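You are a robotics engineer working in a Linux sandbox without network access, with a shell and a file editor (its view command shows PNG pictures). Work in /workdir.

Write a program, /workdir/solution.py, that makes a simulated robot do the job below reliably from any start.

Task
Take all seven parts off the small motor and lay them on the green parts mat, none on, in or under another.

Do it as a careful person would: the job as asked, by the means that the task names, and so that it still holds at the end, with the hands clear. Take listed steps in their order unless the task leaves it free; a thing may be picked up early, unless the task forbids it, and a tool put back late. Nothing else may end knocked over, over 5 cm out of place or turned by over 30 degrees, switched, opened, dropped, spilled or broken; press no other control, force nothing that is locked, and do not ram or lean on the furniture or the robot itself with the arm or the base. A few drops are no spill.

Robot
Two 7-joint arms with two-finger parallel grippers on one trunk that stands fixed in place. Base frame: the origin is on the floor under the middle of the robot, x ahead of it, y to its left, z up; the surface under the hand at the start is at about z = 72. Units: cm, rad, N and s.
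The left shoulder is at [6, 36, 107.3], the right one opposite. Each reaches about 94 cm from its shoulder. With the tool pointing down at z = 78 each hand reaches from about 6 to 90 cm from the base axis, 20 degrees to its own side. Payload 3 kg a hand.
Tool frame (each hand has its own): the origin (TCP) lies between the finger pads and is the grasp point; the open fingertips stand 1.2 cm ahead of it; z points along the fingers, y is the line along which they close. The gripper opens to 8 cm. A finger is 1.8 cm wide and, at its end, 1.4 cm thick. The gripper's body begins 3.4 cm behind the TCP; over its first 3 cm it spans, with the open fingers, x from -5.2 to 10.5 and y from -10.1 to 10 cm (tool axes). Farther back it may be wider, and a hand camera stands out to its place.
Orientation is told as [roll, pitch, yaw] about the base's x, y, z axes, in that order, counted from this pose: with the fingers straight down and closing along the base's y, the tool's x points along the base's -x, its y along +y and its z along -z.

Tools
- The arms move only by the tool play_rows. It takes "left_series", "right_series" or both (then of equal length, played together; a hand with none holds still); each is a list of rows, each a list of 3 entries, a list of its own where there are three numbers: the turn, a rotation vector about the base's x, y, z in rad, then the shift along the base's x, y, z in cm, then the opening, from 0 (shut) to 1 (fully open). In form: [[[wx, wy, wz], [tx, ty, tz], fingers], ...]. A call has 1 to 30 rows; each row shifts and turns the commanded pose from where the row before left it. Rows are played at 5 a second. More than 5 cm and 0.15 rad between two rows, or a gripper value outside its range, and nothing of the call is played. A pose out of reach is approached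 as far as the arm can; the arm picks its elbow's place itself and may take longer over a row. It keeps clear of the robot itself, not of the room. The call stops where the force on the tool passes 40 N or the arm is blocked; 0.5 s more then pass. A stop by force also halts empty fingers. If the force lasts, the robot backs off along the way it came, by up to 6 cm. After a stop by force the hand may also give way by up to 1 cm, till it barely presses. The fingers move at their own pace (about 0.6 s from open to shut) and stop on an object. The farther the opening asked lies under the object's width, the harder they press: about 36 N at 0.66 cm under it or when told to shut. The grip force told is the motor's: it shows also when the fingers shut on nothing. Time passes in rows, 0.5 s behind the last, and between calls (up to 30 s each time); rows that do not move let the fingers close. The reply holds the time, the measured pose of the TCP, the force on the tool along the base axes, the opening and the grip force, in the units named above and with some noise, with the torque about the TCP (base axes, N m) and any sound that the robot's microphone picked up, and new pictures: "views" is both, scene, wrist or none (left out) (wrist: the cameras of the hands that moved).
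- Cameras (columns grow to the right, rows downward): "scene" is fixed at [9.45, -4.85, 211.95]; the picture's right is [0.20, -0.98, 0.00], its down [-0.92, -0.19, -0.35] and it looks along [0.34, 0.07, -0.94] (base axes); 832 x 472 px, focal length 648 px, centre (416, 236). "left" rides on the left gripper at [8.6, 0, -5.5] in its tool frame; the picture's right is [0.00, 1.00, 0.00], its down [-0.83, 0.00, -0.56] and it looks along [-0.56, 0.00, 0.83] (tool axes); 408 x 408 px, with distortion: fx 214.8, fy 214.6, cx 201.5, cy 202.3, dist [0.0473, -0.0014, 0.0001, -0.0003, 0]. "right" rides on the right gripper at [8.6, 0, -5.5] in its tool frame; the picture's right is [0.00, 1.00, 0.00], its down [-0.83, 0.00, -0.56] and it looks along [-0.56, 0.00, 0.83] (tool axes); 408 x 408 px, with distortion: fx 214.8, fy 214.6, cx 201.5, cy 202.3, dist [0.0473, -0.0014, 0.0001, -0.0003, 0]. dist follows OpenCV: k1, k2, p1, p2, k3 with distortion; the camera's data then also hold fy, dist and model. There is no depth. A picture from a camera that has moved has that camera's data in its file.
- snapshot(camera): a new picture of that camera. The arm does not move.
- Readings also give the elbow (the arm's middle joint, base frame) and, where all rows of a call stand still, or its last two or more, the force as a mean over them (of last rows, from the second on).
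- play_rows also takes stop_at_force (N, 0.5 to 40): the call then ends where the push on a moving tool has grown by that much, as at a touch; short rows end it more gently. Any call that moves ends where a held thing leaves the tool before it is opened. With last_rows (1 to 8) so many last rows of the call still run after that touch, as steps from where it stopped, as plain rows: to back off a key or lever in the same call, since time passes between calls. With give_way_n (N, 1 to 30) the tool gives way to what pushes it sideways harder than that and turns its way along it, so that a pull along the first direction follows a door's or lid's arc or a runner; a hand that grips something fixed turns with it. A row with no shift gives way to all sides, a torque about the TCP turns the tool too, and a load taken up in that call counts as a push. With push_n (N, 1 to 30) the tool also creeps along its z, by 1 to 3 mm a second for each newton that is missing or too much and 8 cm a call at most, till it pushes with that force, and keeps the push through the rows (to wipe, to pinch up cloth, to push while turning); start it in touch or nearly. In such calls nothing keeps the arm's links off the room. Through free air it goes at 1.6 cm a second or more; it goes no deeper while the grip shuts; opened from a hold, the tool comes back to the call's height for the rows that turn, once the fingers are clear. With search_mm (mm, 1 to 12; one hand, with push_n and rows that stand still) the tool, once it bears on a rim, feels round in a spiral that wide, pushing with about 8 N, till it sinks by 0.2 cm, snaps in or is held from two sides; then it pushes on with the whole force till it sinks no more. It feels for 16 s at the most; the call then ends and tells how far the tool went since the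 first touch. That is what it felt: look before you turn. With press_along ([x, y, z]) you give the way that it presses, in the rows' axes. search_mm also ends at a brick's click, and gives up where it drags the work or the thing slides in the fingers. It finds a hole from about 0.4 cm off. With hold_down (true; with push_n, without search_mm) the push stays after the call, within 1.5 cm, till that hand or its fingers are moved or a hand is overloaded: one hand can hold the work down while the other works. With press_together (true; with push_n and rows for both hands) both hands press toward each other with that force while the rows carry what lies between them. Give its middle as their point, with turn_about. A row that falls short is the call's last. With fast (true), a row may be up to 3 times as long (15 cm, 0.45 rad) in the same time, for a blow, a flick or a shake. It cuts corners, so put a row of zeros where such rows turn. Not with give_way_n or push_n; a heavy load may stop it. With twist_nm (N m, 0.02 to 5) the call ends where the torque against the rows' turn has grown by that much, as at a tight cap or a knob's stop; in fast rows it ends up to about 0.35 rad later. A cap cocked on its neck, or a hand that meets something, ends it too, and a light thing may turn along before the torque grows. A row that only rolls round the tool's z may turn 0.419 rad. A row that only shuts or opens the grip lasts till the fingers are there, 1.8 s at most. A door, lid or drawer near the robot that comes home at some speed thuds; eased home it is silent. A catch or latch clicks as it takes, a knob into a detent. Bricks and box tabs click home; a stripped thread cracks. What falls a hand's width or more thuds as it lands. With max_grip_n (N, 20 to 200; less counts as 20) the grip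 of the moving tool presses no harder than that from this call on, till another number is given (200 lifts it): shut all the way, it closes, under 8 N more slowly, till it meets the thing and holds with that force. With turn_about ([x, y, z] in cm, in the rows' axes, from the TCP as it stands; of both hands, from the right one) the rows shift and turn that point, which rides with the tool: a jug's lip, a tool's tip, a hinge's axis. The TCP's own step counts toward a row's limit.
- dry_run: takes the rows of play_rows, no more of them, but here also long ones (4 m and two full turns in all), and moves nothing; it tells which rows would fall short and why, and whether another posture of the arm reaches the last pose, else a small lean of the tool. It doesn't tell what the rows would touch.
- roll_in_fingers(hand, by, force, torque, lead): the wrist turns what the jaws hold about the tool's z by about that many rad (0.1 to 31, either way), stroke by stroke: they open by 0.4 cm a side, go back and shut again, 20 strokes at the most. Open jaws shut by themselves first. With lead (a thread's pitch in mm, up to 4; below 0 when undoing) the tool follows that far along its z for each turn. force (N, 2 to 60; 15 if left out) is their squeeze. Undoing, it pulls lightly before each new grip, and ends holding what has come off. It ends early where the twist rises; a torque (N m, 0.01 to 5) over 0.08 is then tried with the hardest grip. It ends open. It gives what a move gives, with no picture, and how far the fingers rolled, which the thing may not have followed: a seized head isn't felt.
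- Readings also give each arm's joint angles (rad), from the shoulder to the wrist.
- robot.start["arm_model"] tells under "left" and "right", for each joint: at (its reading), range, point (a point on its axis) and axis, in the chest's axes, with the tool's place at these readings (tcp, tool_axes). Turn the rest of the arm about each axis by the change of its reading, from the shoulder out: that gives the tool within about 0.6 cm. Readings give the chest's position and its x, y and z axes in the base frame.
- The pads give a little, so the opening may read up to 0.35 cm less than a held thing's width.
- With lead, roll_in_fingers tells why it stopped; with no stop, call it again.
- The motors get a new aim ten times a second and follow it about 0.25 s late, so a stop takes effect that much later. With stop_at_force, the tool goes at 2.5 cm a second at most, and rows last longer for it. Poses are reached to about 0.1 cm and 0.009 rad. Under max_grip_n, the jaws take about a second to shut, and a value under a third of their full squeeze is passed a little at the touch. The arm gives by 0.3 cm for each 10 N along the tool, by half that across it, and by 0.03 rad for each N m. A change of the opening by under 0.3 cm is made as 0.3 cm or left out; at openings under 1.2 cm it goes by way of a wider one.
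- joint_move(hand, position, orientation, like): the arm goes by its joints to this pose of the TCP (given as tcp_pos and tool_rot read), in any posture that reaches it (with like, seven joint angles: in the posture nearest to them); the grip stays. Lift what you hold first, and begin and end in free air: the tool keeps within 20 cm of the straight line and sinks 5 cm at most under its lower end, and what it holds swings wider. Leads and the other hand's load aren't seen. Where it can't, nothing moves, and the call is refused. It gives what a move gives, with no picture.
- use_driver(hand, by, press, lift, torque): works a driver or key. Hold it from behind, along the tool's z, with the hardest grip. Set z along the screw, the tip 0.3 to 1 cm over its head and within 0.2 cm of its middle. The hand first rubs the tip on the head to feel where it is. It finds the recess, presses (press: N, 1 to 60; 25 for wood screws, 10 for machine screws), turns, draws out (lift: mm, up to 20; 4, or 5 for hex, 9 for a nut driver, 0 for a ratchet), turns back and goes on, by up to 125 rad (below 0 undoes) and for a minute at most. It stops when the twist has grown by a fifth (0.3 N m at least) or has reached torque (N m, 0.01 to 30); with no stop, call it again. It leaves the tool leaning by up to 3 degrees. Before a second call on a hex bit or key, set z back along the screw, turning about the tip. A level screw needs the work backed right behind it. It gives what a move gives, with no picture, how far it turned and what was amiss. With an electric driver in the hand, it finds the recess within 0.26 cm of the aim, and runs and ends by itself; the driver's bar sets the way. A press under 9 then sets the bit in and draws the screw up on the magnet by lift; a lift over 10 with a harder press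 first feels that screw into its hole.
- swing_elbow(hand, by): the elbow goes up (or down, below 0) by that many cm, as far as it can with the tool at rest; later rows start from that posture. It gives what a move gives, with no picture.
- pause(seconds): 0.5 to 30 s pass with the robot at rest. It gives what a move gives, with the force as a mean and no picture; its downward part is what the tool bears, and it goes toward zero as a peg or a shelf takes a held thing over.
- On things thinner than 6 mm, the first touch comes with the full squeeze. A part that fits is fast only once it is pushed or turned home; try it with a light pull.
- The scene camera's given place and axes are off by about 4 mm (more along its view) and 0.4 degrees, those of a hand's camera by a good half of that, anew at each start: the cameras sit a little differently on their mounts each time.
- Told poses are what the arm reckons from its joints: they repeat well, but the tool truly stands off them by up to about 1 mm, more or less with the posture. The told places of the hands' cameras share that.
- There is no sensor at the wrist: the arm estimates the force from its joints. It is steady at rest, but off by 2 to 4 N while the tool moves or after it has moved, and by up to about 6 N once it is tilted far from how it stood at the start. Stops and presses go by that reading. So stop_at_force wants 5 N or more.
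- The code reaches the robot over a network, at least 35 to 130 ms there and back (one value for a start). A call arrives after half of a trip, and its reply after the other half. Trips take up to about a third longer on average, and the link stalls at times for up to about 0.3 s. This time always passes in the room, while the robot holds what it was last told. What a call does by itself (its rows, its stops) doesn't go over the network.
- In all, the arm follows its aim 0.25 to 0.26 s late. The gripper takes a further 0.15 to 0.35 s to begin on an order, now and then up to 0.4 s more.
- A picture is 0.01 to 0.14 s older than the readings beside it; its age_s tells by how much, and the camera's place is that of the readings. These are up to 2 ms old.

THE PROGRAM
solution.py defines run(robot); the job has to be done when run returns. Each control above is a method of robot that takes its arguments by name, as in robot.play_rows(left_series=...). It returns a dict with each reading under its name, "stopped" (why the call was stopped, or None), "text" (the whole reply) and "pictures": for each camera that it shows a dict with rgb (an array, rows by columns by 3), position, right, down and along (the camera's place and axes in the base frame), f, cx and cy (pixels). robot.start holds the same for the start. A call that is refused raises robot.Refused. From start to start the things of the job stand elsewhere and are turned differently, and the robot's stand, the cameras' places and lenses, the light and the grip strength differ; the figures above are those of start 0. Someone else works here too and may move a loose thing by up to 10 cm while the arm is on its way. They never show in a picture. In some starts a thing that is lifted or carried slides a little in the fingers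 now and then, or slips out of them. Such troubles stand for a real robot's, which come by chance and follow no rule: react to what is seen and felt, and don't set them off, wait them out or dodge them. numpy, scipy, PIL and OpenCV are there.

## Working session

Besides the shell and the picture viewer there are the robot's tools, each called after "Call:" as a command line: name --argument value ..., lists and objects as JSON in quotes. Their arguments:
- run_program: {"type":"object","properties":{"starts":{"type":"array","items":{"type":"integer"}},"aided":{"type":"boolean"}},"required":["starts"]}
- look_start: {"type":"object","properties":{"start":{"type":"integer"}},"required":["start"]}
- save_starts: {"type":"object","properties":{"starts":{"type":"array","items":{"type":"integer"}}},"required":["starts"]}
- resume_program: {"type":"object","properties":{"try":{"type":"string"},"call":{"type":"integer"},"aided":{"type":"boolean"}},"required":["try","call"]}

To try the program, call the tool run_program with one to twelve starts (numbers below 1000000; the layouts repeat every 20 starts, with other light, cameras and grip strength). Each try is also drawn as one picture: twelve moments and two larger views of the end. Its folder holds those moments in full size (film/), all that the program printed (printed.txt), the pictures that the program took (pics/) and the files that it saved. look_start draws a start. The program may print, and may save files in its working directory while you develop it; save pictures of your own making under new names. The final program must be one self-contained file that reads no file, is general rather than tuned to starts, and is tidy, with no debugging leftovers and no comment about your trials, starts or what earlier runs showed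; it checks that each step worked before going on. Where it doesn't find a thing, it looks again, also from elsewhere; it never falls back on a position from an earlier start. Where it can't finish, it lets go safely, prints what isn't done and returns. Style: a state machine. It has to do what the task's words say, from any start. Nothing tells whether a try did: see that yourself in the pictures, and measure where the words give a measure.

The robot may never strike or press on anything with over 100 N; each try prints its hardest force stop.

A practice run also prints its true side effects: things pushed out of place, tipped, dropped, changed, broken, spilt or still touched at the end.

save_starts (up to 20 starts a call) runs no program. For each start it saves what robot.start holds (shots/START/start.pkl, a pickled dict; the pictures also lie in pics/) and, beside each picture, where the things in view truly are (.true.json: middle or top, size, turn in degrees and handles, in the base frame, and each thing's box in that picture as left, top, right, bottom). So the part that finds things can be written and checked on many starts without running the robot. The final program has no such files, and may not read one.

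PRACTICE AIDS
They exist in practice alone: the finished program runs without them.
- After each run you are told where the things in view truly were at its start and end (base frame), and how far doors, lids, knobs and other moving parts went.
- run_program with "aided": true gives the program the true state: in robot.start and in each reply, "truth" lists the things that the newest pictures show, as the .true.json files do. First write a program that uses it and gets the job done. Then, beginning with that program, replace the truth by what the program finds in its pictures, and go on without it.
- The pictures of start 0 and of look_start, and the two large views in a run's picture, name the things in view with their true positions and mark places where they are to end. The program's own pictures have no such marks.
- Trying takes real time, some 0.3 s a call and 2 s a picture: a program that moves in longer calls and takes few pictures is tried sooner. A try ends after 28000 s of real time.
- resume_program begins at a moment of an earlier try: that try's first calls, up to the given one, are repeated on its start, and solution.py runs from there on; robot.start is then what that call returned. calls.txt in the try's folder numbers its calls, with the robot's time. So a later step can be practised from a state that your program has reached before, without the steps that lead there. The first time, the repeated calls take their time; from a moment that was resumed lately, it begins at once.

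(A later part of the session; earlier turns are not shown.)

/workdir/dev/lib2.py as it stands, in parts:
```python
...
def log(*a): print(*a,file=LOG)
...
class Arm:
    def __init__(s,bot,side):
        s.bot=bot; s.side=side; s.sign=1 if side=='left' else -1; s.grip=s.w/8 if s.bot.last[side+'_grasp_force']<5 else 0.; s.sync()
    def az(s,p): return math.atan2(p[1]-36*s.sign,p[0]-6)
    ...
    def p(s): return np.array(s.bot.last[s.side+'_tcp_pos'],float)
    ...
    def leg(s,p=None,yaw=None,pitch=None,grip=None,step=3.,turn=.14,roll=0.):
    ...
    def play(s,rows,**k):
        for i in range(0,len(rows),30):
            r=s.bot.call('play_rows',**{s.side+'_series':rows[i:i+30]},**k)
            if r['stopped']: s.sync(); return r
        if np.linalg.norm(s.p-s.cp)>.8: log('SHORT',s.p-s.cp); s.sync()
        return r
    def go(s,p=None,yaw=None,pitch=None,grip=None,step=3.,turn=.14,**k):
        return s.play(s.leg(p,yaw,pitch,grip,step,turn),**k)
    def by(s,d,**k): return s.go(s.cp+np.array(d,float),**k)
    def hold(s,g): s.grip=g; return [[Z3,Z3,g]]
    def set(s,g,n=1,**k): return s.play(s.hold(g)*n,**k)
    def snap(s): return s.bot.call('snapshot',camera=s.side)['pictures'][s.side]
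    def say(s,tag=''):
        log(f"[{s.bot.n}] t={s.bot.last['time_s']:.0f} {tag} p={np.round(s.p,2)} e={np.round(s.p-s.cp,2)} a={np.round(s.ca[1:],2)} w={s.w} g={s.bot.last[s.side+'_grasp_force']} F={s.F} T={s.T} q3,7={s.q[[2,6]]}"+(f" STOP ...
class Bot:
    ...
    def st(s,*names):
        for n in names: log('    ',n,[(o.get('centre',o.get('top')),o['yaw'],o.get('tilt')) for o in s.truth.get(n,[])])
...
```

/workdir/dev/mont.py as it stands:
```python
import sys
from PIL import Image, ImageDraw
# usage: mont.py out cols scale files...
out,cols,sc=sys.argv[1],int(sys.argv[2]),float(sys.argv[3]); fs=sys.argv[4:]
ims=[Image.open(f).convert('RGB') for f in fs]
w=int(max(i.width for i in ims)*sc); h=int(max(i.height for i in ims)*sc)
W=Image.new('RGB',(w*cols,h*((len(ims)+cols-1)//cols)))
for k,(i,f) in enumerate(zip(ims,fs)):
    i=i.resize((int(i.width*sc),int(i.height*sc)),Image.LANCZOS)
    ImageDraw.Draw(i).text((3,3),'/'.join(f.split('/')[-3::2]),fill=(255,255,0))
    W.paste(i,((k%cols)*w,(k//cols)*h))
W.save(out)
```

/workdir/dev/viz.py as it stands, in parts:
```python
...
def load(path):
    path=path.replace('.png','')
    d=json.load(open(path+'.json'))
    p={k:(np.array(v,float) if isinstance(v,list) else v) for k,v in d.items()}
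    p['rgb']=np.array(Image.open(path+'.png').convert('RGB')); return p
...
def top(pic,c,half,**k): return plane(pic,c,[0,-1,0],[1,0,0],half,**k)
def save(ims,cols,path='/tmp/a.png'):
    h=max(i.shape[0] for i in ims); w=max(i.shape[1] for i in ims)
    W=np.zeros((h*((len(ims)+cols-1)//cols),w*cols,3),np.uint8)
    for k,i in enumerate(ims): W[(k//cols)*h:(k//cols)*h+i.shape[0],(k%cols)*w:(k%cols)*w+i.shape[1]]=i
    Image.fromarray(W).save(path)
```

Call:
run_program --starts '[2]' --aided true

```text
start 2: the program ran to its end; ended at 401 s after 133 calls; force stops 0; side effects: none; picture: runs/007_start2/film.png
truly, at the start (base frame, cm): green parts mat top [46.6, -10.5, 72.4], turned -90.0 degrees; copper head gasket middle [47.2, 22.0, 80.1], turned -90.0 degrees; finned head middle [48.6, 22.0, 82.4], turned -90.0 degrees; short cam housing middle [48.6, 22.0, 86.2], turned -90.0 degrees; black head bolt middle [45.4, 25.2, 84.0], turned -90.0 degrees; black head bolt middle [45.4, 18.8, 84.0], turned -90.0 degrees; black head bolt middle [51.8, 25.2, 84.0], turned -90.0 degrees; black head bolt middle [51.8, 18.8, 84.0], turned -90.0 degrees; tee socket wrench middle [45.6, 43.0, 78.0], turned 0.0 degrees; leaflet middle [76.7, 14.0, 85.3], turned -95.0 degrees
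truly, at the end (base frame, cm): green parts mat top [46.6, -10.5, 72.4], turned -90.0 degrees; copper head gasket middle [47.2, 22.0, 80.1], turned -90.0 degrees; finned head middle [48.6, 22.0, 82.4], turned -90.0 degrees; short cam housing middle [48.6, 22.0, 86.2], turned -90.0 degrees; black head bolt middle [47.0, 5.5, 73.0], turned 90.0 degrees; black head bolt middle [47.0, 2.0, 73.0], turned 90.0 degrees; black head bolt middle [46.6, -5.1, 73.0], turned 90.0 degrees; black head bolt middle [47.0, -1.5, 73.0], turned 90.0 degrees; leaflet middle [76.7, 14.0, 85.3], turned -95.0 degrees
```

```bash
cd /workdir; head -26 runs/007_start2/log.txt | cut -c1-220; echo ...;  tail -n +27 runs/007_start2/log.txt | grep -E "STOP|>>|SHORT|down|free" | cut -c1-220; tail -1 runs/007_start2/log.txt
```

```text
      >> the right forearm leant on something, up to 20 N | stops so far: 1
      >> the right forearm leant on something, up to 8 N | stops so far: 1
      >> the right forearm leant on something, up to 7 N | stops so far: 1
      >> the right forearm leant on something, up to 11 N | stops so far: 1
      >> the right forearm leant on something, up to 5 N | stops so far: 1
[5] t=11 on head p=[45.43 25.23 89.28] e=[ 0.03  0.03 -0.02] a=[ 0.   -3.14] w=2.6 g=0.2 F=[0.3 1.2 0.3] T=[-0.06 -0.12  0.06] q3,7=[-0.229 -2.85 ]
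      >> the right forearm leant on something, up to 6 N | stops so far: 1
[6] t=14 stroke 0 p=[45.4  25.21 89.38] e=[ 0.    0.01 -0.37] a=[0.   1.05] w=1.22 g=31.7 F=[  3.6  -1.7 -10.5] T=[ 0.07  0.11 -0.1 ] q3,7=[0.03  1.314]
      >> the right forearm leant on something, up to 7 N | stops so far: 1
      >> the right forearm leant on something, up to 5 N | stops so far: 1
[8] t=22 stroke 1 p=[45.39 25.2  89.42] e=[-0.01  0.   -0.41] a=[0.   1.05] w=1.22 g=31.1 F=[  4.5  -1.2 -10.4] T=[-0.05  0.05  0.05] q3,7=[0.086 1.314]
      >> the right forearm leant on something, up to 7 N | stops so far: 1
      >> the right forearm leant on something, up to 5 N | stops so far: 1
[10] t=30 stroke 2 p=[45.41 25.25 89.49] e=[ 0.01  0.05 -0.43] a=[0.   1.05] w=1.22 g=30.9 F=[  5.7   2.5 -10.2] T=[-0.03  0.02  0.11] q3,7=[-0.014  1.332]
      >> the right forearm leant on something, up to 7 N | stops so far: 1
      >> the right forearm leant on something, up to 5 N | stops so far: 1
[12] t=37 stroke 3 p=[45.41 25.18 89.57] e=[ 0.01 -0.02 -0.43] a=[0.   1.05] w=1.22 g=30.9 F=[  4.5  -0.9 -11.6] T=[ 0.06  0.08 -0.1 ] q3,7=[0.056 1.316]
      >> the right forearm leant on something, up to 7 N | stops so far: 1
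      >> the right forearm leant on something, up to 5 N | stops so far: 1
[14] t=44 stroke 4 p=[45.45 25.25 89.66] e=[ 0.05  0.05 -0.42] a=[0.   1.05] w=1.22 g=31.1 F=[  5.8   3.4 -10.4] T=[-0.11 -0.02 -0.04] q3,7=[0.106 1.312]
      >> the right forearm leant on something, up to 6 N | stops so far: 1
      >> stops so far: 1
[16] t=52 stroke 5 p=[45.39 25.22 89.77] e=[-0.01  0.02 -0.4 ] a=[0.   1.05] w=1.22 g=31.4 F=[  2.9  -0.5 -11.5] T=[0.17 0.09 0.04] q3,7=[0.14  1.309]
      >> the right forearm leant on something, up to 6 N | stops so far: 1
      >> stops so far: 1
[18] t=59 stroke 6 p=[45.39 25.23 89.82] e=[-0.01  0.03 -0.43] a=[0.   1.05] w=1.22 g=31.1 F=[  7.5   0.  -10.6] T=[0.06 0.15 0.03] q3,7=[0.168 1.311]
...
      >> the right forearm leant on something, up to 5 N | stops so far: 1
      >> stops so far: 1
      >> the right forearm leant on something, up to 5 N | stops so far: 1
      >> stops so far: 1
      >> the right forearm leant on something, up to 5 N | stops so far: 1
      >> stops so far: 1
[26] t=83 free? p=[45.4  25.19 91.94] e=[ 0.   -0.01 -0.06] a=[0.   1.05] w=1.22 g=30.5 F=[ 0.4  0.3 -2.3] T=[-0.03  0.09  0.03] q3,7=[0.192 1.279]
      >> the right forearm leant on something, up to 4 N | stops so far: 1
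      >> the right forearm leant on something, up to 10 N | stops so far: 1
      >> the right forearm leant on something, up to 4 N | stops so far: 1
      >> the right forearm leant on something, up to 5 N | stops so far: 1
      >> the right forearm leant on something, up to 4 N | stops so far: 1
[31] t=98 down p=[42.61  5.53 80.32] e=[0. 0. 0.] a=[-1.22 -0.  ] w=1.22 g=31.2 F=[ 0.  -0.9 -3. ] T=[-0.05 -0.26  0.04] q3,7=[2.206 1.548] STOP=stopped in row 17 (left hand): the force on the tool changed by as much as 
      >> stops so far: 1
      >> the right forearm leant on something, up to 6 N | stops so far: 1
      >> stops so far: 1
      >> the right forearm leant on something, up to 8 N | stops so far: 1
      >> stops so far: 1
[59] t=184 free? p=[45.39 18.83 91.94] e=[-0.01  0.03 -0.06] a=[0.   1.05] w=1.22 g=31.2 F=[ 0.4  1.1 -1.4] T=[ 0.    0.05 -0.01] q3,7=[0.243 1.433]
      >> the right forearm leant on something, up to 6 N | stops so far: 1
      >> stops so far: 1
SHORT [-0.02  0.02  4.52]
[64] t=199 down p=[42.58  2.02 81.12] e=[0. 0. 0.] a=[-1.22  0.02] w=1.22 g=31.2 F=[ 0.3 -1.5 -1.1] T=[ 0.1  -0.11  0.02] q3,7=[2.211 1.264]
      >> the right forearm leant on something, up to 4 N | stops so far: 1
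      >> stops so far: 1
      >> the right forearm leant on something, up to 8 N | stops so far: 1
      >> the right forearm leant on something, up to 27 N | stops so far: 1
      >> stops so far: 1
      >> the right forearm leant on something, up to 5 N | stops so far: 1
      >> stops so far: 1
      >> the right forearm leant on something, up to 6 N | stops so far: 1
      >> stops so far: 1
[92] t=284 free? p=[51.77 18.84 91.96] e=[-0.03  0.04 -0.04] a=[0.   1.05] w=1.22 g=30.5 F=[ 1.   1.2 -2.8] T=[-0.03  0.19 -0.01] q3,7=[0.787 1.489]
SHORT [-1.000e-02 -2.000e-02  1.048e+01]
[97] t=296 down p=[42.59 -1.52 87.08] e=[0. 0. 0.] a=[-1.22 -0.01] w=1.22 g=31.2 F=[ 0.7 -1.1 -0.6] T=[-0.27 -0.12  0.17] q3,7=[1.899 1.847]
      >> heard: thud | stops so far: 1
      >> stops so far: 1
[125] t=382 free? p=[51.78 25.26 92.01] e=[-0.02  0.06  0.01] a=[0.   1.05] w=1.22 g=31.0 F=[ 0.7 -0.2 -1.3] T=[-0.06  0.19 -0.09] q3,7=[1.333 1.37 ]
SHORT [-0.12 -0.06  7.89]
[130] t=396 down p=[42.48 -5.06 84.49] e=[0. 0. 0.] a=[-1.22  0.01] w=1.22 g=31.1 F=[ 0.5 -1.2 -1.8] T=[-0.06 -0.21  0.07] q3,7=[1.923 1.977]
      >> heard: thud | stops so far: 1
      >> stops so far: 1
     black head bolt [([47.0, 5.5, 73.0], 90.0, 87), ([47.0, 2.0, 73.0], 90.0, 87), ([46.6, -5.1, 73.0], 90.0, 87), ([47.0, -1.5, 73.0], 90.0, 87)]
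```

```bash
cd /workdir; ls dev runs; grep -E "tilted|out p" runs/007_start2/log.txt | cut -c1-200; python3 dev/mont.py /tmp/a.png 2 0.8 runs/007_start2/film/0[1236]_*.png
```

```text
dev:
e1.py
e2.py
e3.py
e4.py
e5.py
e6.py
lib0.py
lib1.py
lib2.py
mont.py
viz.py

runs:
002_start0
003_start0
004_start0
005_start0
005_start1
005_start2
006_start2
007_start2
[28] t=89 out p=[ 45.37  25.2  101.47] e=[-0.03  0.   -0.03] a=[0. 0.] w=1.22 g=31.2 F=[ 1.4  0.4 -1.9] T=[0.   0.13 0.02] q3,7=[0.023 0.258]
[30] t=94 tilted p=[42.59  5.53 87.97] e=[-0.01  0.03 -0.03] a=[-1.22  0.  ] w=1.22 g=30.7 F=[-0.2 -1.  -1.5] T=[ 0.05 -0.15  0.12] q3,7=[1.998 1.546]
[61] t=190 out p=[ 45.37  18.84 101.45] e=[-0.03  0.04 -0.05] a=[0. 0.] w=1.22 g=30.9 F=[ 0.1  0.7 -1.3] T=[-0.07 -0.01 -0.01] q3,7=[0.169 0.363]
[63] t=195 tilted p=[42.64  2.03 88.06] e=[0.04 0.03 0.06] a=[-1.22  0.  ] w=1.22 g=31.0 F=[ 0.6 -0.5 -1.7] T=[ 0.07 -0.18  0.07] q3,7=[2.007 1.417]
[94] t=290 out p=[ 51.68  18.81 101.53] e=[-0.12  0.01  0.03] a=[0. 0.] w=1.22 g=31.1 F=[-0.7  0.4 -0.6] T=[ 0.11 -0.04 -0.08] q3,7=[0.899 0.229]
[96] t=295 tilted p=[42.59 -1.54 88.05] e=[-0.01 -0.04  0.05] a=[-1.22  0.  ] w=1.22 g=30.9 F=[ 0.8 -1.6 -0.9] T=[-0.15 -0.04  0.09] q3,7=[1.878 1.834]
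[127] t=388 out p=[ 51.76  25.24 101.52] e=[-0.04  0.04  0.02] a=[0. 0.] w=1.22 g=30.7 F=[ 0.7  0.5 -2.4] T=[-0.13  0.06 -0.03] q3,7=[1.972 0.581]
[129] t=393 tilted p=[42.51 -5.07 87.97] e=[-0.09 -0.07 -0.03] a=[-1.22  0.  ] w=1.22 g=31.0 F=[ 1.  -0.9 -1.2] T=[-0.14  0.01  0.11] q3,7=[1.855 1.934]
```

View /workdir/runs/007_start2/film.png

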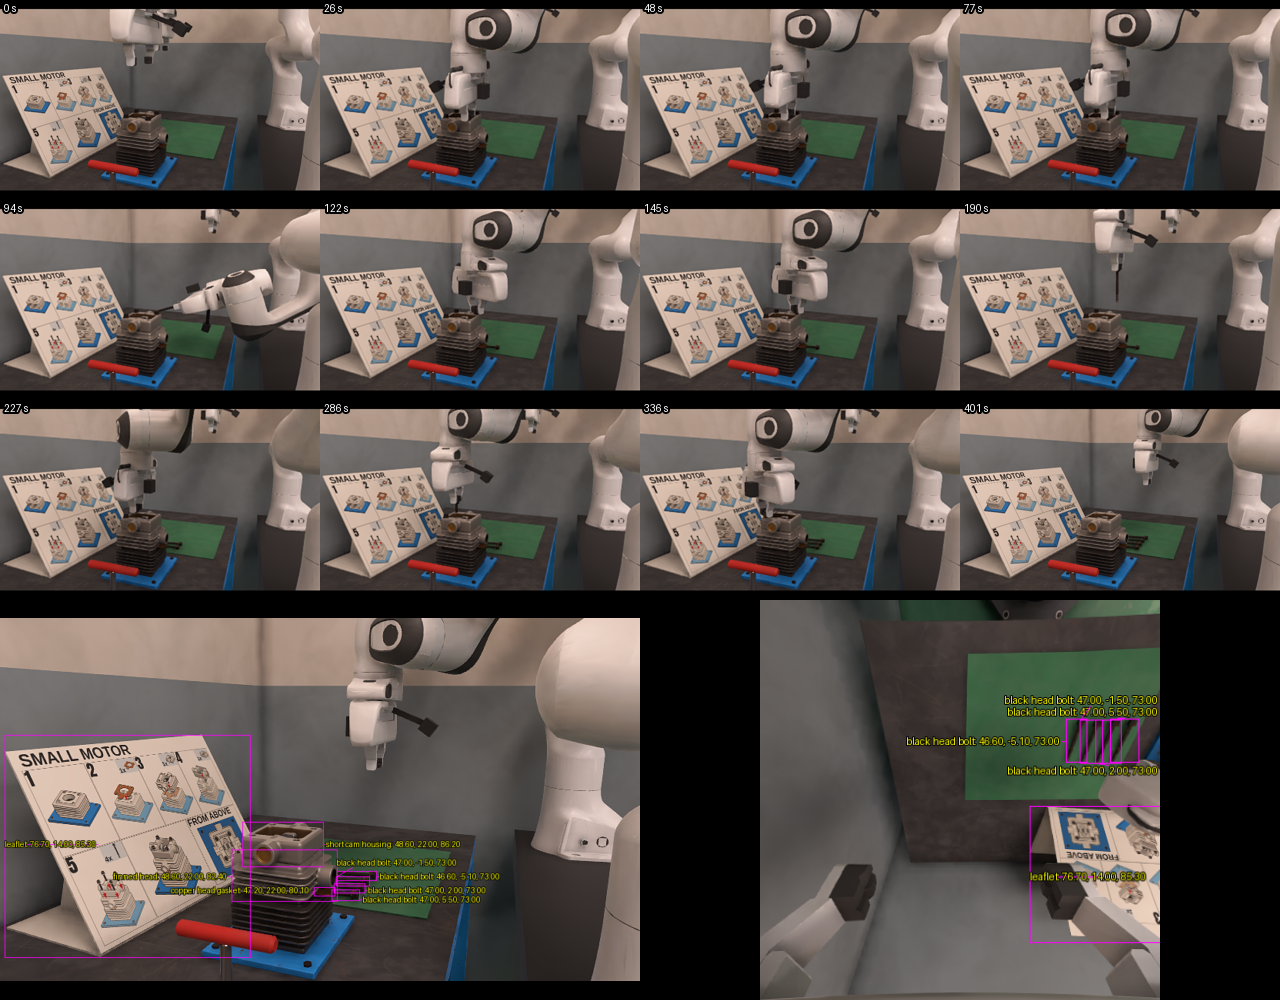

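```bash
cd /workdir/dev; python3 -c "
from viz import *
a=load('../shots/0/pics/000_scene'); b=load('../shots/3/pics/000_scene')
save([top(a,[60,0,72],(80,50),res=5,grid=10,gain=1.5),top(a,[60,0,0],(80,50),res=5,grid=10,gain=1.5),top(b,[60,0,72],(80,50),res=5,grid=10,gain=1.5),top(b,[60,0,0],(80,50),res=5,grid=10,gain=1.5)],2)
"
```

```text
(no output)
```

View /tmp/a.png

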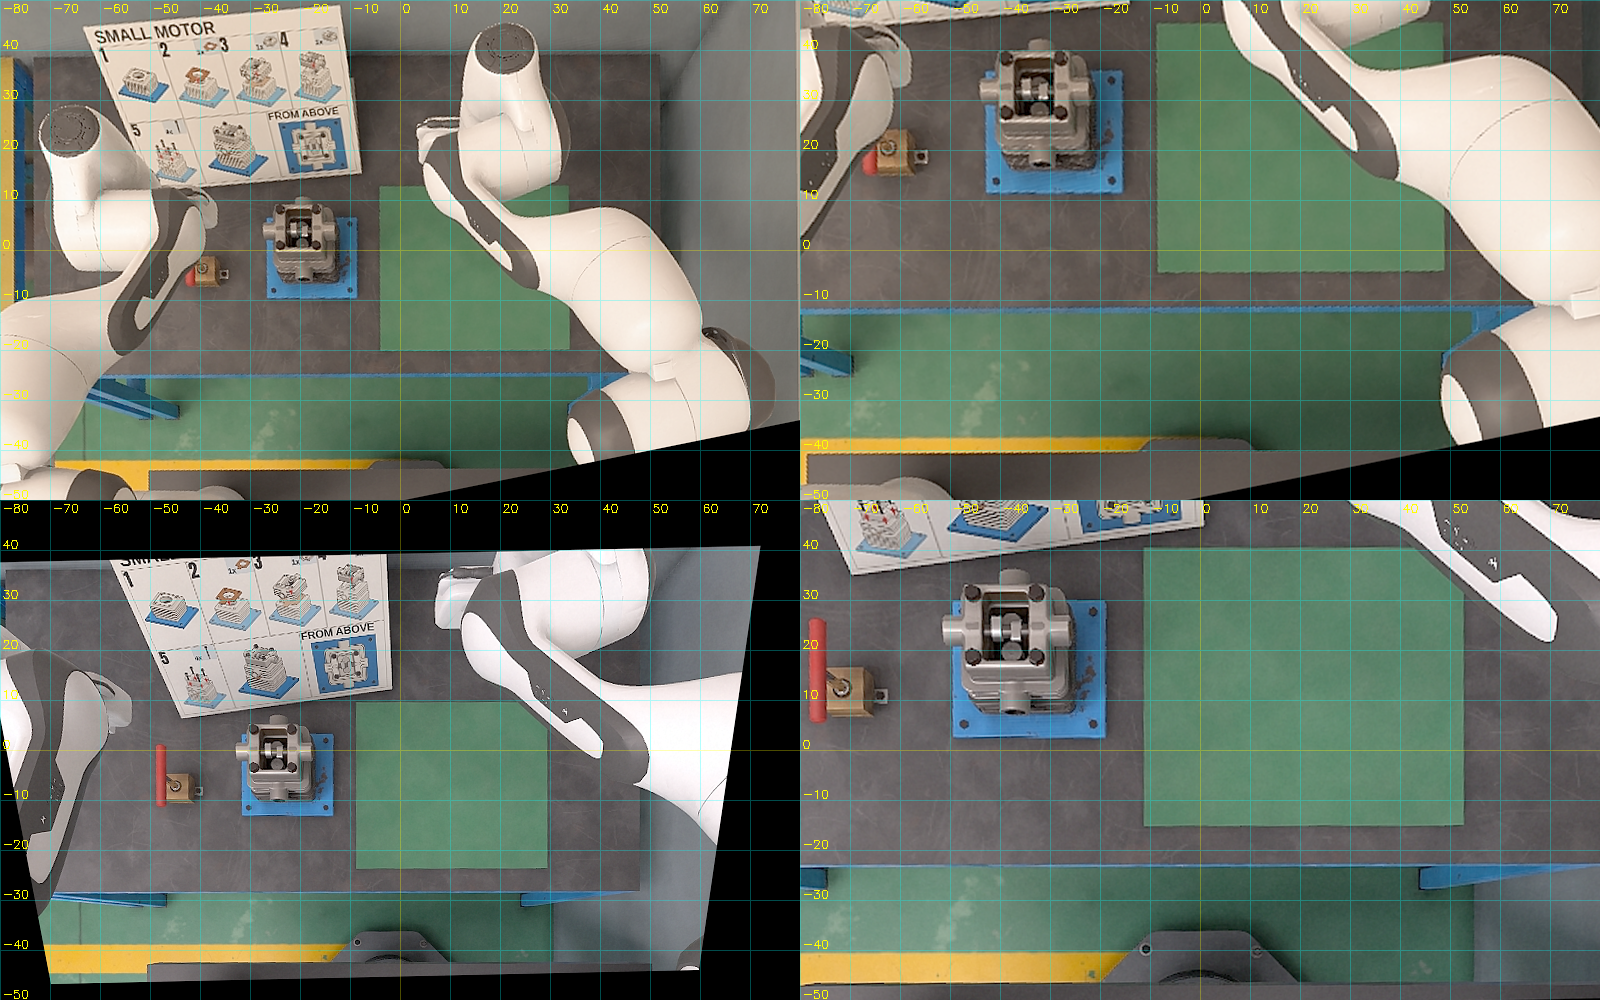

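```bash
cd /workdir/dev; cat > e7.py <<'EOF'
def run(robot):
    b=Bot(robot); L=b.L; Rr=b.Rt
    M=np.array(b.truth['finned head'][0]['centre']); mat=np.array(b.truth['green parts mat'][0]['top'])
    def qs(A,tag): log(tag,np.round(A.p,1),np.round(A.ca,2),'q',np.round(A.q,2).tolist(),'elbow',b.last[A.side+'_elbow'],(b.stopped or '')[:60])
    qs(Rr,'R0')
    Rr.go([52,Rr.cp[1],125]); qs(Rr,'R up')
    for dy in (-10,-15,-20):
        Rr.go([52,mat[1]+dy,125]); qs(Rr,f'R {dy}')
    Rr.go(yaw=1.57); qs(Rr,'R yaw')
    qs(L,'L0')
    L.go([M[0],M[1],100]); qs(L,'L motor')
    L.go([M[0]-3.2,M[1],97],0,-.785); qs(L,'L motor tilt')
    L.go([M[0]-3.2,M[1],102],0,0)
    P=np.array([mat[0]-6,mat[1]+3,102])
    L.go(P); qs(L,'L mat')
    L.go(yaw=-math.pi); qs(L,'L yaw')
    L.go([P[0],P[1],90],pitch=.785); qs(L,'L tilt')
    L.go([P[0],P[1],76],step=1.5,stop_at_force=10,views='scene'); qs(L,'L low')
    L.go([P[0],P[1],90]); L.go([P[0],P[1],95],pitch=0); qs(L,'L back')
    L.go(yaw=-math.pi/2); qs(L,'L yaw')
    L.go([P[0],P[1],90],pitch=.785); qs(L,'L tilt')
    L.go([P[0],P[1],76],step=1.5,stop_at_force=10,views='scene'); qs(L,'L low')
    L.go([P[0],P[1],90]); L.go([P[0],P[1],95],pitch=0); qs(L,'L back')
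    L.go(yaw=0); qs(L,'L yaw')
    L.go([P[0],P[1],90],pitch=.785); qs(L,'L tilt')
    L.go([P[0],P[1],76],step=1.5,stop_at_force=10,views='scene'); qs(L,'L low')
    L.go([P[0],P[1],90]); L.go([P[0],P[1],95],pitch=0); qs(L,'L back')
    qs(Rr,'R end')
EOF
cat lib2.py e7.py > ../solution.py; cat > last.sh <<'EOF'
#!/bin/bash
# prints the newest run number
ls /workdir/runs | cut -d_ -f1 | sort -n | tail -1
EOF
chmod +x last.sh
```

```text
(no output)
```

Call:
run_program --starts '[2,8]' --aided true

```text
start 2: the program ran to its end; ended at 57 s after 24 calls; force stops 0; side effects: none; picture: runs/008_start2/film.png
truly, at the start (base frame, cm): green parts mat top [46.6, -10.5, 72.4], turned -90.0 degrees; copper head gasket middle [47.2, 22.0, 80.1], turned -90.0 degrees; finned head middle [48.6, 22.0, 82.4], turned -90.0 degrees; short cam housing middle [48.6, 22.0, 86.2], turned -90.0 degrees; black head bolt middle [45.4, 25.2, 84.0], turned -90.0 degrees; black head bolt middle [45.4, 18.8, 84.0], turned -90.0 degrees; black head bolt middle [51.8, 25.2, 84.0], turned -90.0 degrees; black head bolt middle [51.8, 18.8, 84.0], turned -90.0 degrees; tee socket wrench middle [45.6, 43.0, 78.0], turned 0.0 degrees; leaflet middle [76.7, 14.0, 85.3], turned -95.0 degrees
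truly, at the end (base frame, cm): green parts mat top [46.6, -10.5, 72.4], turned -90.0 degrees; copper head gasket middle [47.2, 22.0, 80.1], turned -90.0 degrees; finned head middle [48.6, 22.0, 82.4], turned -90.0 degrees; short cam housing middle [48.6, 22.0, 86.2], turned -90.0 degrees; black head bolt middle [45.4, 25.2, 84.0], turned -90.0 degrees; black head bolt middle [45.4, 18.8, 84.0], turned -90.0 degrees; black head bolt middle [51.8, 25.2, 84.0], turned -90.0 degrees; black head bolt middle [51.8, 18.8, 84.0], turned -90.0 degrees; leaflet middle [76.7, 14.0, 85.3], turned -95.0 degrees

start 8: the program crashed; ended at 0 s after 1 calls; force stops 0; side effects: none; picture: runs/008_start8/film.png
truly, at the start (base frame, cm): green parts mat top [56.6, -20.5, 72.4], turned -90.0 degrees; copper head gasket middle [57.2, 12.0, 80.1], turned -90.0 degrees; finned head middle [58.6, 12.0, 82.4], turned -90.0 degrees; short cam housing middle [58.6, 12.0, 86.2], turned -90.0 degrees; black head bolt middle [55.4, 15.2, 84.0], turned -90.0 degrees; black head bolt middle [55.4, 8.8, 84.0], turned -90.0 degrees; black head bolt middle [61.8, 15.2, 84.0], turned -90.0 degrees; black head bolt middle [61.8, 8.8, 84.0], turned -90.0 degrees; tee socket wrench middle [55.6, 33.0, 78.0], turned 0.0 degrees; leaflet middle [85.4, 18.2, 85.3], turned -89.0 degrees
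truly, at the end (base frame, cm): green parts mat top [56.6, -20.5, 72.4], turned -90.0 degrees; copper head gasket middle [57.2, 12.0, 80.1], turned -90.0 degrees; finned head middle [58.6, 12.0, 82.4], turned -90.0 degrees; short cam housing middle [58.6, 12.0, 86.2], turned -90.0 degrees; black head bolt middle [55.4, 15.2, 84.0], turned -90.0 degrees; black head bolt middle [55.4, 8.8, 84.0], turned -90.0 degrees; black head bolt middle [61.8, 15.2, 84.0], turned -90.0 degrees; black head bolt middle [61.8, 8.8, 84.0], turned -90.0 degrees; tee socket wrench middle [55.6, 33.0, 78.0], turned 0.0 degrees; leaflet middle [85.4, 18.2, 85.3], turned -89.0 degrees
Traceback (most recent call last):
  File "solution.py", line 87, in run
    Rr.go([52,Rr.cp[1],125]); qs(Rr,'R up')
    ~~~~~^^^^^^^^^^^^^^^^^^^
  File "solution.py", line 51, in go
    return s.play(s.leg(p,yaw,pitch,grip,step,turn),**k)
           ~~~~~~^^^^^^^^^^^^^^^^^^^^^^^^^^^^^^^^^^^^^^^
  File "solution.py", line 46, in play
    r=s.bot.call('play_rows',**{s.side+'_series':rows[i:i+30]},**k)
  File "solution.py", line 73, in call
    r=getattr(s.robot,name)(**k); s.n+=1
Refused: 1.00125 is not a number from 0 to 1
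```

```bash
cd /workdir; for d in runs/$(dev/last.sh)_*; do echo $d; cut -c1-200 $d/log.txt; done
```

```text
runs/008_start2
R0 [ 51.6  -1.6 106.8] [ 0.  0. -0.] q [0.58, 0.07, 0.07, 1.98, -0.0, 1.08, 0.65] elbow [14.5, -29.8, 138.2] 
R up [ 52.   -1.6 125. ] [ 0.  0. -0.] q [0.56, 0.06, 0.08, 1.53, -0.0, 1.55, 0.65] elbow [14.11, -30.09, 138.39] 
R -10 [ 52.  -20.4 125. ] [ 0.  0. -0.] q [0.41, -0.23, -0.07, 1.86, -0.01, 1.5, 0.34] elbow [7.01, -36.2, 139.89] 
R -15 [ 52.  -25.4 125. ] [ 0.  0. -0.] q [0.37, -0.27, -0.12, 1.91, -0.03, 1.5, 0.25] elbow [5.7, -37.19, 139.89] 
R -20 [ 52.  -30.4 125. ] [ 0.  0. -0.] q [0.33, -0.3, -0.18, 1.93, -0.05, 1.51, 0.16] elbow [4.9, -37.91, 139.91] 
R yaw [ 52.  -30.6 125.1] [0.   0.   1.57] q [0.55, -0.32, -0.36, 1.92, -0.11, 1.52, -1.36] elbow [5.4, -39.78, 139.68] 
L0 [ 45.1  30.4 103.5] [ 0.  0. -0.] q [0.07, -0.43, 0.07, 2.61, 0.04, 0.96, 0.11] elbow [0.4, 35.8, 139.49] 
L motor [48.6 22.1 99.9] [ 0.  0. -0.] q [0.13, -0.2, 0.19, 2.5, 0.05, 0.85, 0.28] elbow [7.3, 34.32, 139.9] 
L motor tilt [45.4 22.1 97. ] [ 0.   -0.78  0.  ] q [-0.68, -0.52, 1.09, 3.02, -0.28, -0.36, 0.83] elbow [0.91, 22.49, 136.58] 
L mat [ 40.5  -7.5 102. ] [0. 0. 0.] q [0.5, 0.09, 0.41, 2.11, -0.05, 0.96, 0.93] elbow [13.39, 28.2, 138.1] 
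L yaw [ 40.6  -7.5 102. ] [ 0.    0.   -3.14] q [0.37, 0.09, 0.54, 2.11, -0.06, 0.96, -2.2] elbow [13.71, 28.5, 138.11] 
L tilt [40.6 -7.5 90. ] [ 0.    0.78 -3.14] q [0.62, 0.26, 0.39, 2.31, -1.52, 0.73, -0.87] elbow [16.9, 24.38, 135.79] 
L low [40.6 -7.5 75.9] [ 0.    0.78 -3.14] q [0.69, 0.63, 0.32, 2.17, -1.82, 0.8, -0.57] elbow [23.58, 18.1, 128.2] 
L back [40.6 -7.5 94.9] [ 0.    0.   -3.14] q [0.29, 0.22, 0.62, 2.17, -0.18, 0.8, -2.12] elbow [17.62, 27.6, 136.6] 
L yaw [40.6 -7.5 94.9] [ 0.    0.   -1.57] q [0.45, 0.2, 0.45, 2.17, -0.12, 0.79, -0.57] elbow [16.6, 26.8, 136.82] 
L tilt [40.6 -7.4 90.1] [ 0.    0.78 -1.57] q [0.77, 0.68, 0.33, 1.57, -0.52, 1.68, -0.3] elbow [22.7, 16.01, 127.09] 
L low [40.6 -7.5 75.9] [ 0.    0.78 -1.57] q [0.8, 0.94, 0.28, 1.51, -0.58, 1.5, -0.23] elbow [25.3, 12.69, 119.68] 
L back [40.5 -7.6 94.9] [ 0.    0.   -1.57] q [0.45, 0.2, 0.46, 2.17, -0.13, 0.8, -0.58] elbow [16.69, 26.79, 136.8] 
L yaw [40.6 -7.5 95. ] [0. 0. 0.] q [0.59, 0.19, 0.31, 2.17, -0.08, 0.79, 0.96] elbow [15.9, 26.3, 136.91] 
L tilt [40.6 -7.5 90. ] [0.   0.78 0.  ] q [0.42, 0.62, 0.36, 1.71, 0.32, 1.44, 0.65] elbow [27.3, 23.31, 128.6] 
L low [40.6 -7.5 76. ] [0.   0.78 0.  ] q [0.46, 0.88, 0.32, 1.66, 0.27, 1.25, 0.58] elbow [31.1, 20.51, 121.31] 
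L back [40.6 -7.5 94.9] [0. 0. 0.] q [0.6, 0.19, 0.3, 2.17, -0.08, 0.79, 0.96] elbow [15.91, 26.19, 136.81] 
R end [ 52.  -30.5 125. ] [0.   0.   1.57] q [0.55, -0.32, -0.35, 1.92, -0.11, 1.52, -1.36] elbow [5.4, -39.7, 139.69] 
runs/008_start8
R0 [ 62.  -22.9 112.1] [0. 0. 0.] q [0.15, 0.05, 0.09, 1.87, -0.0, 1.22, 0.23] elbow [15.6, -33.91, 138.4] 
```

```bash
cd /workdir/dev; sed -i "s|s.grip=s.w/8 if|s.grip=min(1.,s.w/8) if|" lib2.py; cat > e8.py <<'EOF'
STROKE=math.radians(240)
def qs(b,A,tag): log('   ',tag,'q',np.round(A.q,2).tolist(),'elbow',b.last[A.side+'_elbow'])
def unscrew(b,B):
    L=b.L
    top=L.az(B)-.785+STROKE/2
    a=math.pi/3*round((top-STROKE)/(math.pi/3))
    L.go([B[0],B[1],97],pitch=0,grip=.32)
    L.go(yaw=a)
    L.go([B[0],B[1],89.3],step=1,stop_at_force=8); L.say('on head')
    for k in range(14):
        L.play(L.hold(0.)+L.leg(yaw=a+STROKE)+L.leg(L.cp+[0,0,.45])+L.hold(0.),max_grip_n=50)
        if b.stopped: L.say(f'stroke {k}')
        if L.p[2]-L.cp[2]>-.12 and not b.stopped: break
        L.play(L.leg([B[0],B[1],89.3+.083*(k+1)])+L.hold(.32)+L.leg(yaw=a))
    L.say(f'stroke {k}')
    L.go([B[0],B[1],90.15]); L.set(.4)
    L.snap(); b.st('black head bolt')
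def run(robot):
    b=Bot(robot); L=b.L; Rr=b.Rt
    M=np.array(b.truth['finned head'][0]['centre']); mat=np.array(b.truth['green parts mat'][0]['top'])
    Rr.go([58,Rr.cp[1],124]); Rr.go([58,mat[1]-18,124],0,.5); qs(b,Rr,'parked')
    for k,(d,yaw) in enumerate([((-3.2,3.2),-1.2),((3.2,3.2),-1.57),((-3.2,-3.2),-.8),((3.2,-3.2),-2.3)]):
        B=M[:2]+d
        unscrew(b,B)
        L.by([0,0,3]); L.go(yaw=yaw); L.go(pitch=-.785); qs(b,L,'tilt')
        u=np.array([math.cos(yaw),math.sin(yaw)])
        G=B-.2*u
        L.go([G[0],G[1],89.6],step=.8,stop_at_force=8,views='both'); L.say('regrip')
        L.set(0,views='wrist'); L.say('shut')
        L.by([0,0,1.5],step=.2,stop_at_force=8); L.say('free?')
        if b.stopped: return
        L.by([0,0,9],step=1,stop_at_force=10,views='wrist'); L.say('out'); b.st('black head bolt')
        if b.stopped: return
        P=np.array([mat[0]+2+2.3*k,mat[1]-10+2.3*k,0]); yw=L.az(P)+.1-math.pi
        L.go(pitch=0); L.go(yaw=yw); L.go([M[0]-3,M[1]-18,98]); L.go([P[0],P[1],84],pitch=.785,views='wrist'); L.say('tilted'); qs(b,L,'tilt'); b.st('black head bolt')
        L.go([P[0],P[1],76]); L.go([P[0],P[1],73.5],step=.25,stop_at_force=6,views='wrist'); L.say('down'); b.st('black head bolt')
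        L.set(.35,views='wrist'); b.st('black head bolt')
        L.by([0,0,8]); L.go([M[0]-3,M[1]-18,98],pitch=0); Rr.snap(); b.st('black head bolt')
    L.go([M[0],M[1],100],yaw=0); L.snap()
EOF
cat lib2.py e8.py > ../solution.py
```

```text
(no output)
```

Call:
run_program --starts '[2,8]' --aided true

```text
start 2: the program ran to its end; ended at 454 s after 172 calls; force stops 0; side effects: none; picture: runs/009_start2/film.png
truly, at the start (base frame, cm): green parts mat top [46.6, -10.5, 72.4], turned -90.0 degrees; copper head gasket middle [47.2, 22.0, 80.1], turned -90.0 degrees; finned head middle [48.6, 22.0, 82.4], turned -90.0 degrees; short cam housing middle [48.6, 22.0, 86.2], turned -90.0 degrees; black head bolt middle [45.4, 25.2, 84.0], turned -90.0 degrees; black head bolt middle [45.4, 18.8, 84.0], turned -90.0 degrees; black head bolt middle [51.8, 25.2, 84.0], turned -90.0 degrees; black head bolt middle [51.8, 18.8, 84.0], turned -90.0 degrees; tee socket wrench middle [45.6, 43.0, 78.0], turned 0.0 degrees; leaflet middle [76.7, 14.0, 85.3], turned -95.0 degrees
truly, at the end (base frame, cm): green parts mat top [46.6, -10.5, 72.4], turned -90.0 degrees; copper head gasket middle [47.2, 22.0, 80.1], turned -90.0 degrees; finned head middle [48.6, 22.0, 82.4], turned -90.0 degrees; short cam housing middle [48.8, 22.1, 86.2], turned -89.0 degrees; black head bolt middle [51.8, -24.2, 73.0], turned 37.0 degrees; black head bolt middle [56.6, -19.2, 73.0], turned 37.0 degrees; black head bolt middle [54.1, -21.2, 73.0], turned 50.0 degrees; black head bolt middle [59.3, -17.0, 73.0], turned 52.0 degrees; tee socket wrench middle [45.6, 43.0, 78.0], turned 0.0 degrees; leaflet middle [76.7, 14.0, 85.3], turned -95.0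 degrees

start 8: the program ran to its end; ended at 445 s after 172 calls; force stops 0; side effects: none; picture: runs/009_start8/film.png
truly, at the start (base frame, cm): green parts mat top [56.6, -20.5, 72.4], turned -90.0 degrees; copper head gasket middle [57.2, 12.0, 80.1], turned -90.0 degrees; finned head middle [58.6, 12.0, 82.4], turned -90.0 degrees; short cam housing middle [58.6, 12.0, 86.2], turned -90.0 degrees; black head bolt middle [55.4, 15.2, 84.0], turned -90.0 degrees; black head bolt middle [55.4, 8.8, 84.0], turned -90.0 degrees; black head bolt middle [61.8, 15.2, 84.0], turned -90.0 degrees; black head bolt middle [61.8, 8.8, 84.0], turned -90.0 degrees; tee socket wrench middle [55.6, 33.0, 78.0], turned 0.0 degrees; leaflet middle [85.4, 18.2, 85.3], turned -89.0 degrees
truly, at the end (base frame, cm): green parts mat top [56.6, -20.5, 72.4], turned -90.0 degrees; finned head middle [58.6, 12.0, 82.4], turned -90.0 degrees; short cam housing middle [58.6, 12.0, 86.2], turned -90.0 degrees; black head bolt middle [61.8, -34.1, 73.0], turned 40.0 degrees; black head bolt middle [66.2, -29.8, 73.0], turned -123.0 degrees; black head bolt middle [64.0, -32.1, 73.0], turned 42.0 degrees; black head bolt middle [69.0, -26.7, 73.0], turned 51.0 degrees; tee socket wrench middle [55.6, 33.0, 78.0], turned 0.0 degrees; leaflet middle [85.4, 18.2, 85.3], turned -89.0 degrees
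```

```bash
cd /workdir; d=runs/$(dev/last.sh)_start2; head -24 $d/log.txt | cut -c1-210;  for d in runs/$(dev/last.sh)_*; do echo $d; grep -E ">>|STOP|SHORT| q " $d/log.txt | cut -c1-150; done
```

```text
    parked q [0.2, 0.29, -0.11, 1.2, 0.09, 2.14, 0.12] elbow [22.71, -33.49, 135.22]
[5] t=12 on head p=[45.4  25.21 89.31] e=[0.   0.01 0.01] a=[ 0.   -3.14] w=2.6 g=0.0 F=[-0.1  0.2  0.4] T=[0.19 0.04 0.02] q3,7=[-0.278 -2.841]
[24] t=83 stroke 9 p=[45.37 25.27 90.46] e=[-0.03  0.07 -0.04] a=[0.   1.05] w=1.22 g=31.1 F=[ 0.5  0.3 -1.1] T=[ 0.    0.11 -0.01] q3,7=[0.152 1.286]
     black head bolt [([45.4, 25.2, 84.8], 151.0, 0), ([45.4, 18.8, 84.0], -90.0, 0), ([51.8, 25.2, 84.0], -90.0, 0), ([51.8, 18.8, 84.0], -90.0, 0)]
    tilt q [0.86, -0.27, -0.73, 2.78, 1.3, 0.52, -2.25] elbow [8.62, 41.39, 139.39]
[31] t=91 regrip p=[45.34 25.41 89.61] e=[0.01 0.02 0.01] a=[-0.78 -1.2 ] w=3.21 g=0.0 F=[ 0.9 -1.  -1.3] T=[-0.02  0.15  0.02] q3,7=[-0.777 -2.436]
[32] t=93 shut p=[45.33 25.42 89.61] e=[0.   0.03 0.01] a=[-0.78 -1.2 ] w=1.56 g=30.6 F=[ 0.9 -1.  -1.3] T=[-0.03  0.14  0.03] q3,7=[-0.775 -2.436]
[33] t=95 free? p=[45.36 25.44 91.08] e=[ 0.03  0.05 -0.02] a=[-0.78 -1.2 ] w=1.56 g=30.7 F=[ 0.6 -0.5 -3.3] T=[-0.11  0.18 -0.05] q3,7=[-0.759 -2.363]
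[34] t=99 out p=[ 45.32  25.49 100.07] e=[-0.01  0.1  -0.03] a=[-0.78 -1.2 ] w=1.56 g=31.1 F=[ 0.8 -0.6 -4.9] T=[-0.18  0.06 -0.27] q3,7=[-0.576 -1.864]
     black head bolt [([45.4, 25.3, 95.2], 151.0, 0), ([45.4, 18.8, 84.0], -90.0, 0), ([51.8, 25.2, 84.0], -90.0, 0), ([51.8, 18.8, 84.0], -90.0, 0)]
[38] t=108 tilted p=[ 48.51 -20.4   84.12] e=[-0.09  0.1   0.12] a=[ 0.78 -3.97] w=1.56 g=31.2 F=[ 0.7 -0.7 -2.7] T=[-0.03  0.09 -0.01] q3,7=[-0.061 -3.217]
    tilt q [1.04, 0.75, -0.06, 1.99, 0.25, -0.39, -3.22] elbow [20.4, 12.4, 124.69]
     black head bolt [([51.9, -24.0, 84.0], 43.0, 90), ([45.4, 18.8, 84.0], -90.0, 0), ([51.8, 25.2, 84.0], -90.0, 0), ([51.8, 18.8, 84.0], -90.0, 0)]
[40] t=112 down p=[ 48.58 -20.51  73.82] e=[0. 0. 0.] a=[ 0.79 -3.96] w=1.56 g=30.9 F=[-0.1 -1.4 -1.2] T=[-0.02  0.    0.01] q3,7=[-0.059 -3.145] STOP=stopped in row 10 (left hand): the force on the tool change
     black head bolt [([51.9, -24.1, 73.7], 43.0, 90), ([45.4, 18.8, 84.0], -90.0, 0), ([51.8, 25.2, 84.0], -90.0, 0), ([51.8, 18.8, 84.0], -90.0, 0)]
     black head bolt [([51.8, -24.2, 73.0], 37.0, 87), ([45.4, 18.8, 84.0], -90.0, 0), ([51.8, 25.2, 84.0], -90.0, 0), ([51.8, 18.8, 84.0], -90.0, 0)]
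     black head bolt [([51.8, -24.2, 73.0], 37.0, 87), ([51.8, 25.2, 84.0], -90.0, 0)]
[47] t=124 on head p=[51.82 25.26 89.39] e=[0.02 0.06 0.09] a=[ 0.   -3.14] w=2.45 g=0.0 F=[0.7 1.3 0. ] T=[-0.09  0.08  0.05] q3,7=[-0.696 -3.007]
[66] t=194 stroke 9 p=[51.8  25.26 90.5 ] e=[-0.    0.06  0.  ] a=[0.   1.05] w=1.2 g=30.7 F=[ 1.  -0.6 -2.3] T=[0.02 0.2  0.03] q3,7=[-1.285  1.033]
     black head bolt [([51.8, -24.2, 73.0], 37.0, 87), ([45.4, 18.8, 84.0], -90.0, 0), ([51.8, 25.2, 84.8], 150.0, 0), ([51.8, 18.8, 84.0], -90.0, 0)]
    tilt q [2.08, -0.12, -2.05, 2.46, 0.96, 0.87, -2.29] elbow [15.98, 39.1, 138.2]
[73] t=203 regrip p=[51.79 25.45 89.66] e=[-0.01  0.05  0.06] a=[-0.78 -1.57] w=3.19 g=0.0 F=[ 1.  -0.2 -2. ] T=[ 0.07  0.13 -0.19] q3,7=[-2.087 -2.299]
[74] t=205 shut p=[51.79 25.46 89.66] e=[-0.01  0.06  0.06] a=[-0.78 -1.57] w=1.56 g=31.3 F=[ 1.1 -0.3 -1.9] T=[ 0.07  0.14 -0.19] q3,7=[-2.087 -2.299]
[75] t=207 free? p=[51.79 25.44 91.2 ] e=[-0.01  0.04  0.1 ] a=[-0.78 -1.57] w=1.56 g=31.2 F=[ 1.9  0.  -3.4] T=[-0.09  0.27 -0.32] q3,7=[-2.079 -2.297]
runs/009_start2
    parked q [0.2, 0.29, -0.11, 1.2, 0.09, 2.14, 0.12] elbow [22.71, -33.49, 135.22]
    tilt q [0.86, -0.27, -0.73, 2.78, 1.3, 0.52, -2.25] elbow [8.62, 41.39, 139.39]
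    tilt q [1.04, 0.75, -0.06, 1.99, 0.25, -0.39, -3.22] elbow [20.4, 12.4, 124.69]
[40] t=112 down p=[ 48.58 -20.51  73.82] e=[0. 0. 0.] a=[ 0.79 -3.96] w=1.56 g=30.9 F=[-0.1 -1.4 -1.2] T=[-0.02  0.    0.01] q3,7=[-0.059 -3.145] STOP
    tilt q [2.08, -0.12, -2.05, 2.46, 0.96, 0.87, -2.29] elbow [15.98, 39.1, 138.2]
    tilt q [2.86, -1.57, -1.8, 1.91, -2.38, 0.92, -1.84] elbow [38.6, 37.2, 105.4]
      >> the left forearm leant on something, up to 42 N | stops so far: 1
      >> stops so far: 1
SHORT [-0.49  0.1   4.84]
    tilt q [1.62, -0.95, -1.7, 2.7, -2.19, 0.27, 0.99] elbow [15.61, 61.8, 124.81]
    tilt q [2.86, -1.39, -1.9, 1.9, -2.31, 0.8, -1.84] elbow [38.49, 37.3, 110.41]
      >> the left forearm leant on something, up to 47 N | stops so far: 2
      >> the left forearm leant on something, up to 44 N | hardest press of base, trunk or arm so far: 44 N | stops so far: 3
[124] t=334 down p=[ 53.07 -15.97  76.97] e=[0. 0. 0.] a=[ 0.78 -3.87] w=1.58 g=30.7 F=[ 1.4 -1.  -2.4] T=[ 0.08  0.01 -0.01] q3,7=[-1.922 -1.874] STO
      >> the left forearm leant on something, up to 19 N | hardest press of base, trunk or arm so far: 44 N | stops so far: 3
      >> the left forearm leant on something, up to 9 N | hardest press of base, trunk or arm so far: 44 N | stops so far: 3
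      >> hardest press of base, trunk or arm so far: 44 N | stops so far: 3
    tilt q [1.98, -1.44, -1.62, 2.1, -0.7, 1.35, -1.51] elbow [25.91, 61.6, 110.93]
    tilt q [2.82, -1.38, -1.91, 1.89, -2.32, 0.8, -1.83] elbow [38.39, 38.7, 110.61]
      >> the left forearm leant on something, up to 43 N | hardest press of base, trunk or arm so far: 44 N | stops so far: 4
      >> the left forearm leant on something, up to 50 N | hardest press of base, trunk or arm so far: 44 N | stops so far: 5
[166] t=443 down p=[ 55.66 -13.97  77.49] e=[0. 0. 0.] a=[ 0.8  -3.83] w=1.56 g=31.0 F=[ 0.4 -0.3 -2.2] T=[ 0.09  0.06 -0.13] q3,7=[-1.981 -1.777] STO
      >> the left forearm leant on something, up to 10 N | hardest press of base, trunk or arm so far: 44 N | stops so far: 5
      >> the left forearm leant on something, up to 9 N | hardest press of base, trunk or arm so far: 44 N | stops so far: 5
      >> hardest press of base, trunk or arm so far: 44 N | stops so far: 5
runs/009_start8
    parked q [-0.0, 0.27, -0.04, 1.23, -0.01, 2.14, -0.05] elbow [22.52, -36.41, 135.5]
    tilt q [0.15, 0.12, 0.18, 2.41, 1.48, 0.56, -2.17] elbow [17.29, 32.8, 137.8]
    tilt q [0.91, 1.08, -0.08, 1.28, -0.48, 0.0, -2.56] elbow [26.0, 11.4, 114.99]
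[40] t=108 down p=[ 58.59 -30.48  73.91] e=[0. 0. 0.] a=[ 0.78 -3.94] w=1.56 g=34.1 F=[ 1.4 -1.2  2.7] T=[ 0.32  0.07 -0.19] q3,7=[-0.124 -2.503] STOP
    tilt q [0.02, 0.32, 0.19, 2.1, 1.03, 0.85, -2.14] elbow [23.71, 34.08, 134.71]
    tilt q [0.88, 1.07, -0.1, 1.3, -0.48, -0.02, -2.56] elbow [26.69, 12.0, 115.2]
[82] t=217 down p=[ 61.   -28.16  73.91] e=[0. 0. 0.] a=[ 0.79 -3.91] w=1.56 g=33.9 F=[ 1.2 -1.5  1.6] T=[ 0.17 -0.01 -0.08] q3,7=[-0.14  -2.506] STOP
    tilt q [0.19, 0.21, 0.39, 2.26, 2.19, 0.13, -2.41] elbow [19.19, 30.29, 136.59]
    tilt q [0.74, 1.07, 0.03, 1.26, -0.84, 0.04, -2.31] elbow [29.31, 14.59, 115.2]
[124] t=326 down p=[ 63.16 -25.86  73.93] e=[0. 0. 0.] a=[ 0.78 -3.87] w=1.56 g=34.1 F=[ 0.8 -1.3  3.8] T=[ 0.24  0.15 -0.07] q3,7=[-0.047 -2.25 ] STO
    tilt q [-0.09, 0.63, 0.42, 1.66, 0.48, 1.3, -2.22] elbow [30.79, 34.8, 128.5]
    tilt q [0.74, 1.07, -0.04, 1.28, -0.76, 0.01, -2.33] elbow [29.59, 14.8, 115.3]
[166] t=434 down p=[ 65.53 -23.56  73.91] e=[0. 0. 0.] a=[ 0.79 -3.83] w=1.56 g=33.9 F=[ 0.8 -2.5  1.7] T=[ 0.24  0.11 -0.08] q3,7=[-0.112 -2.271] STO
```

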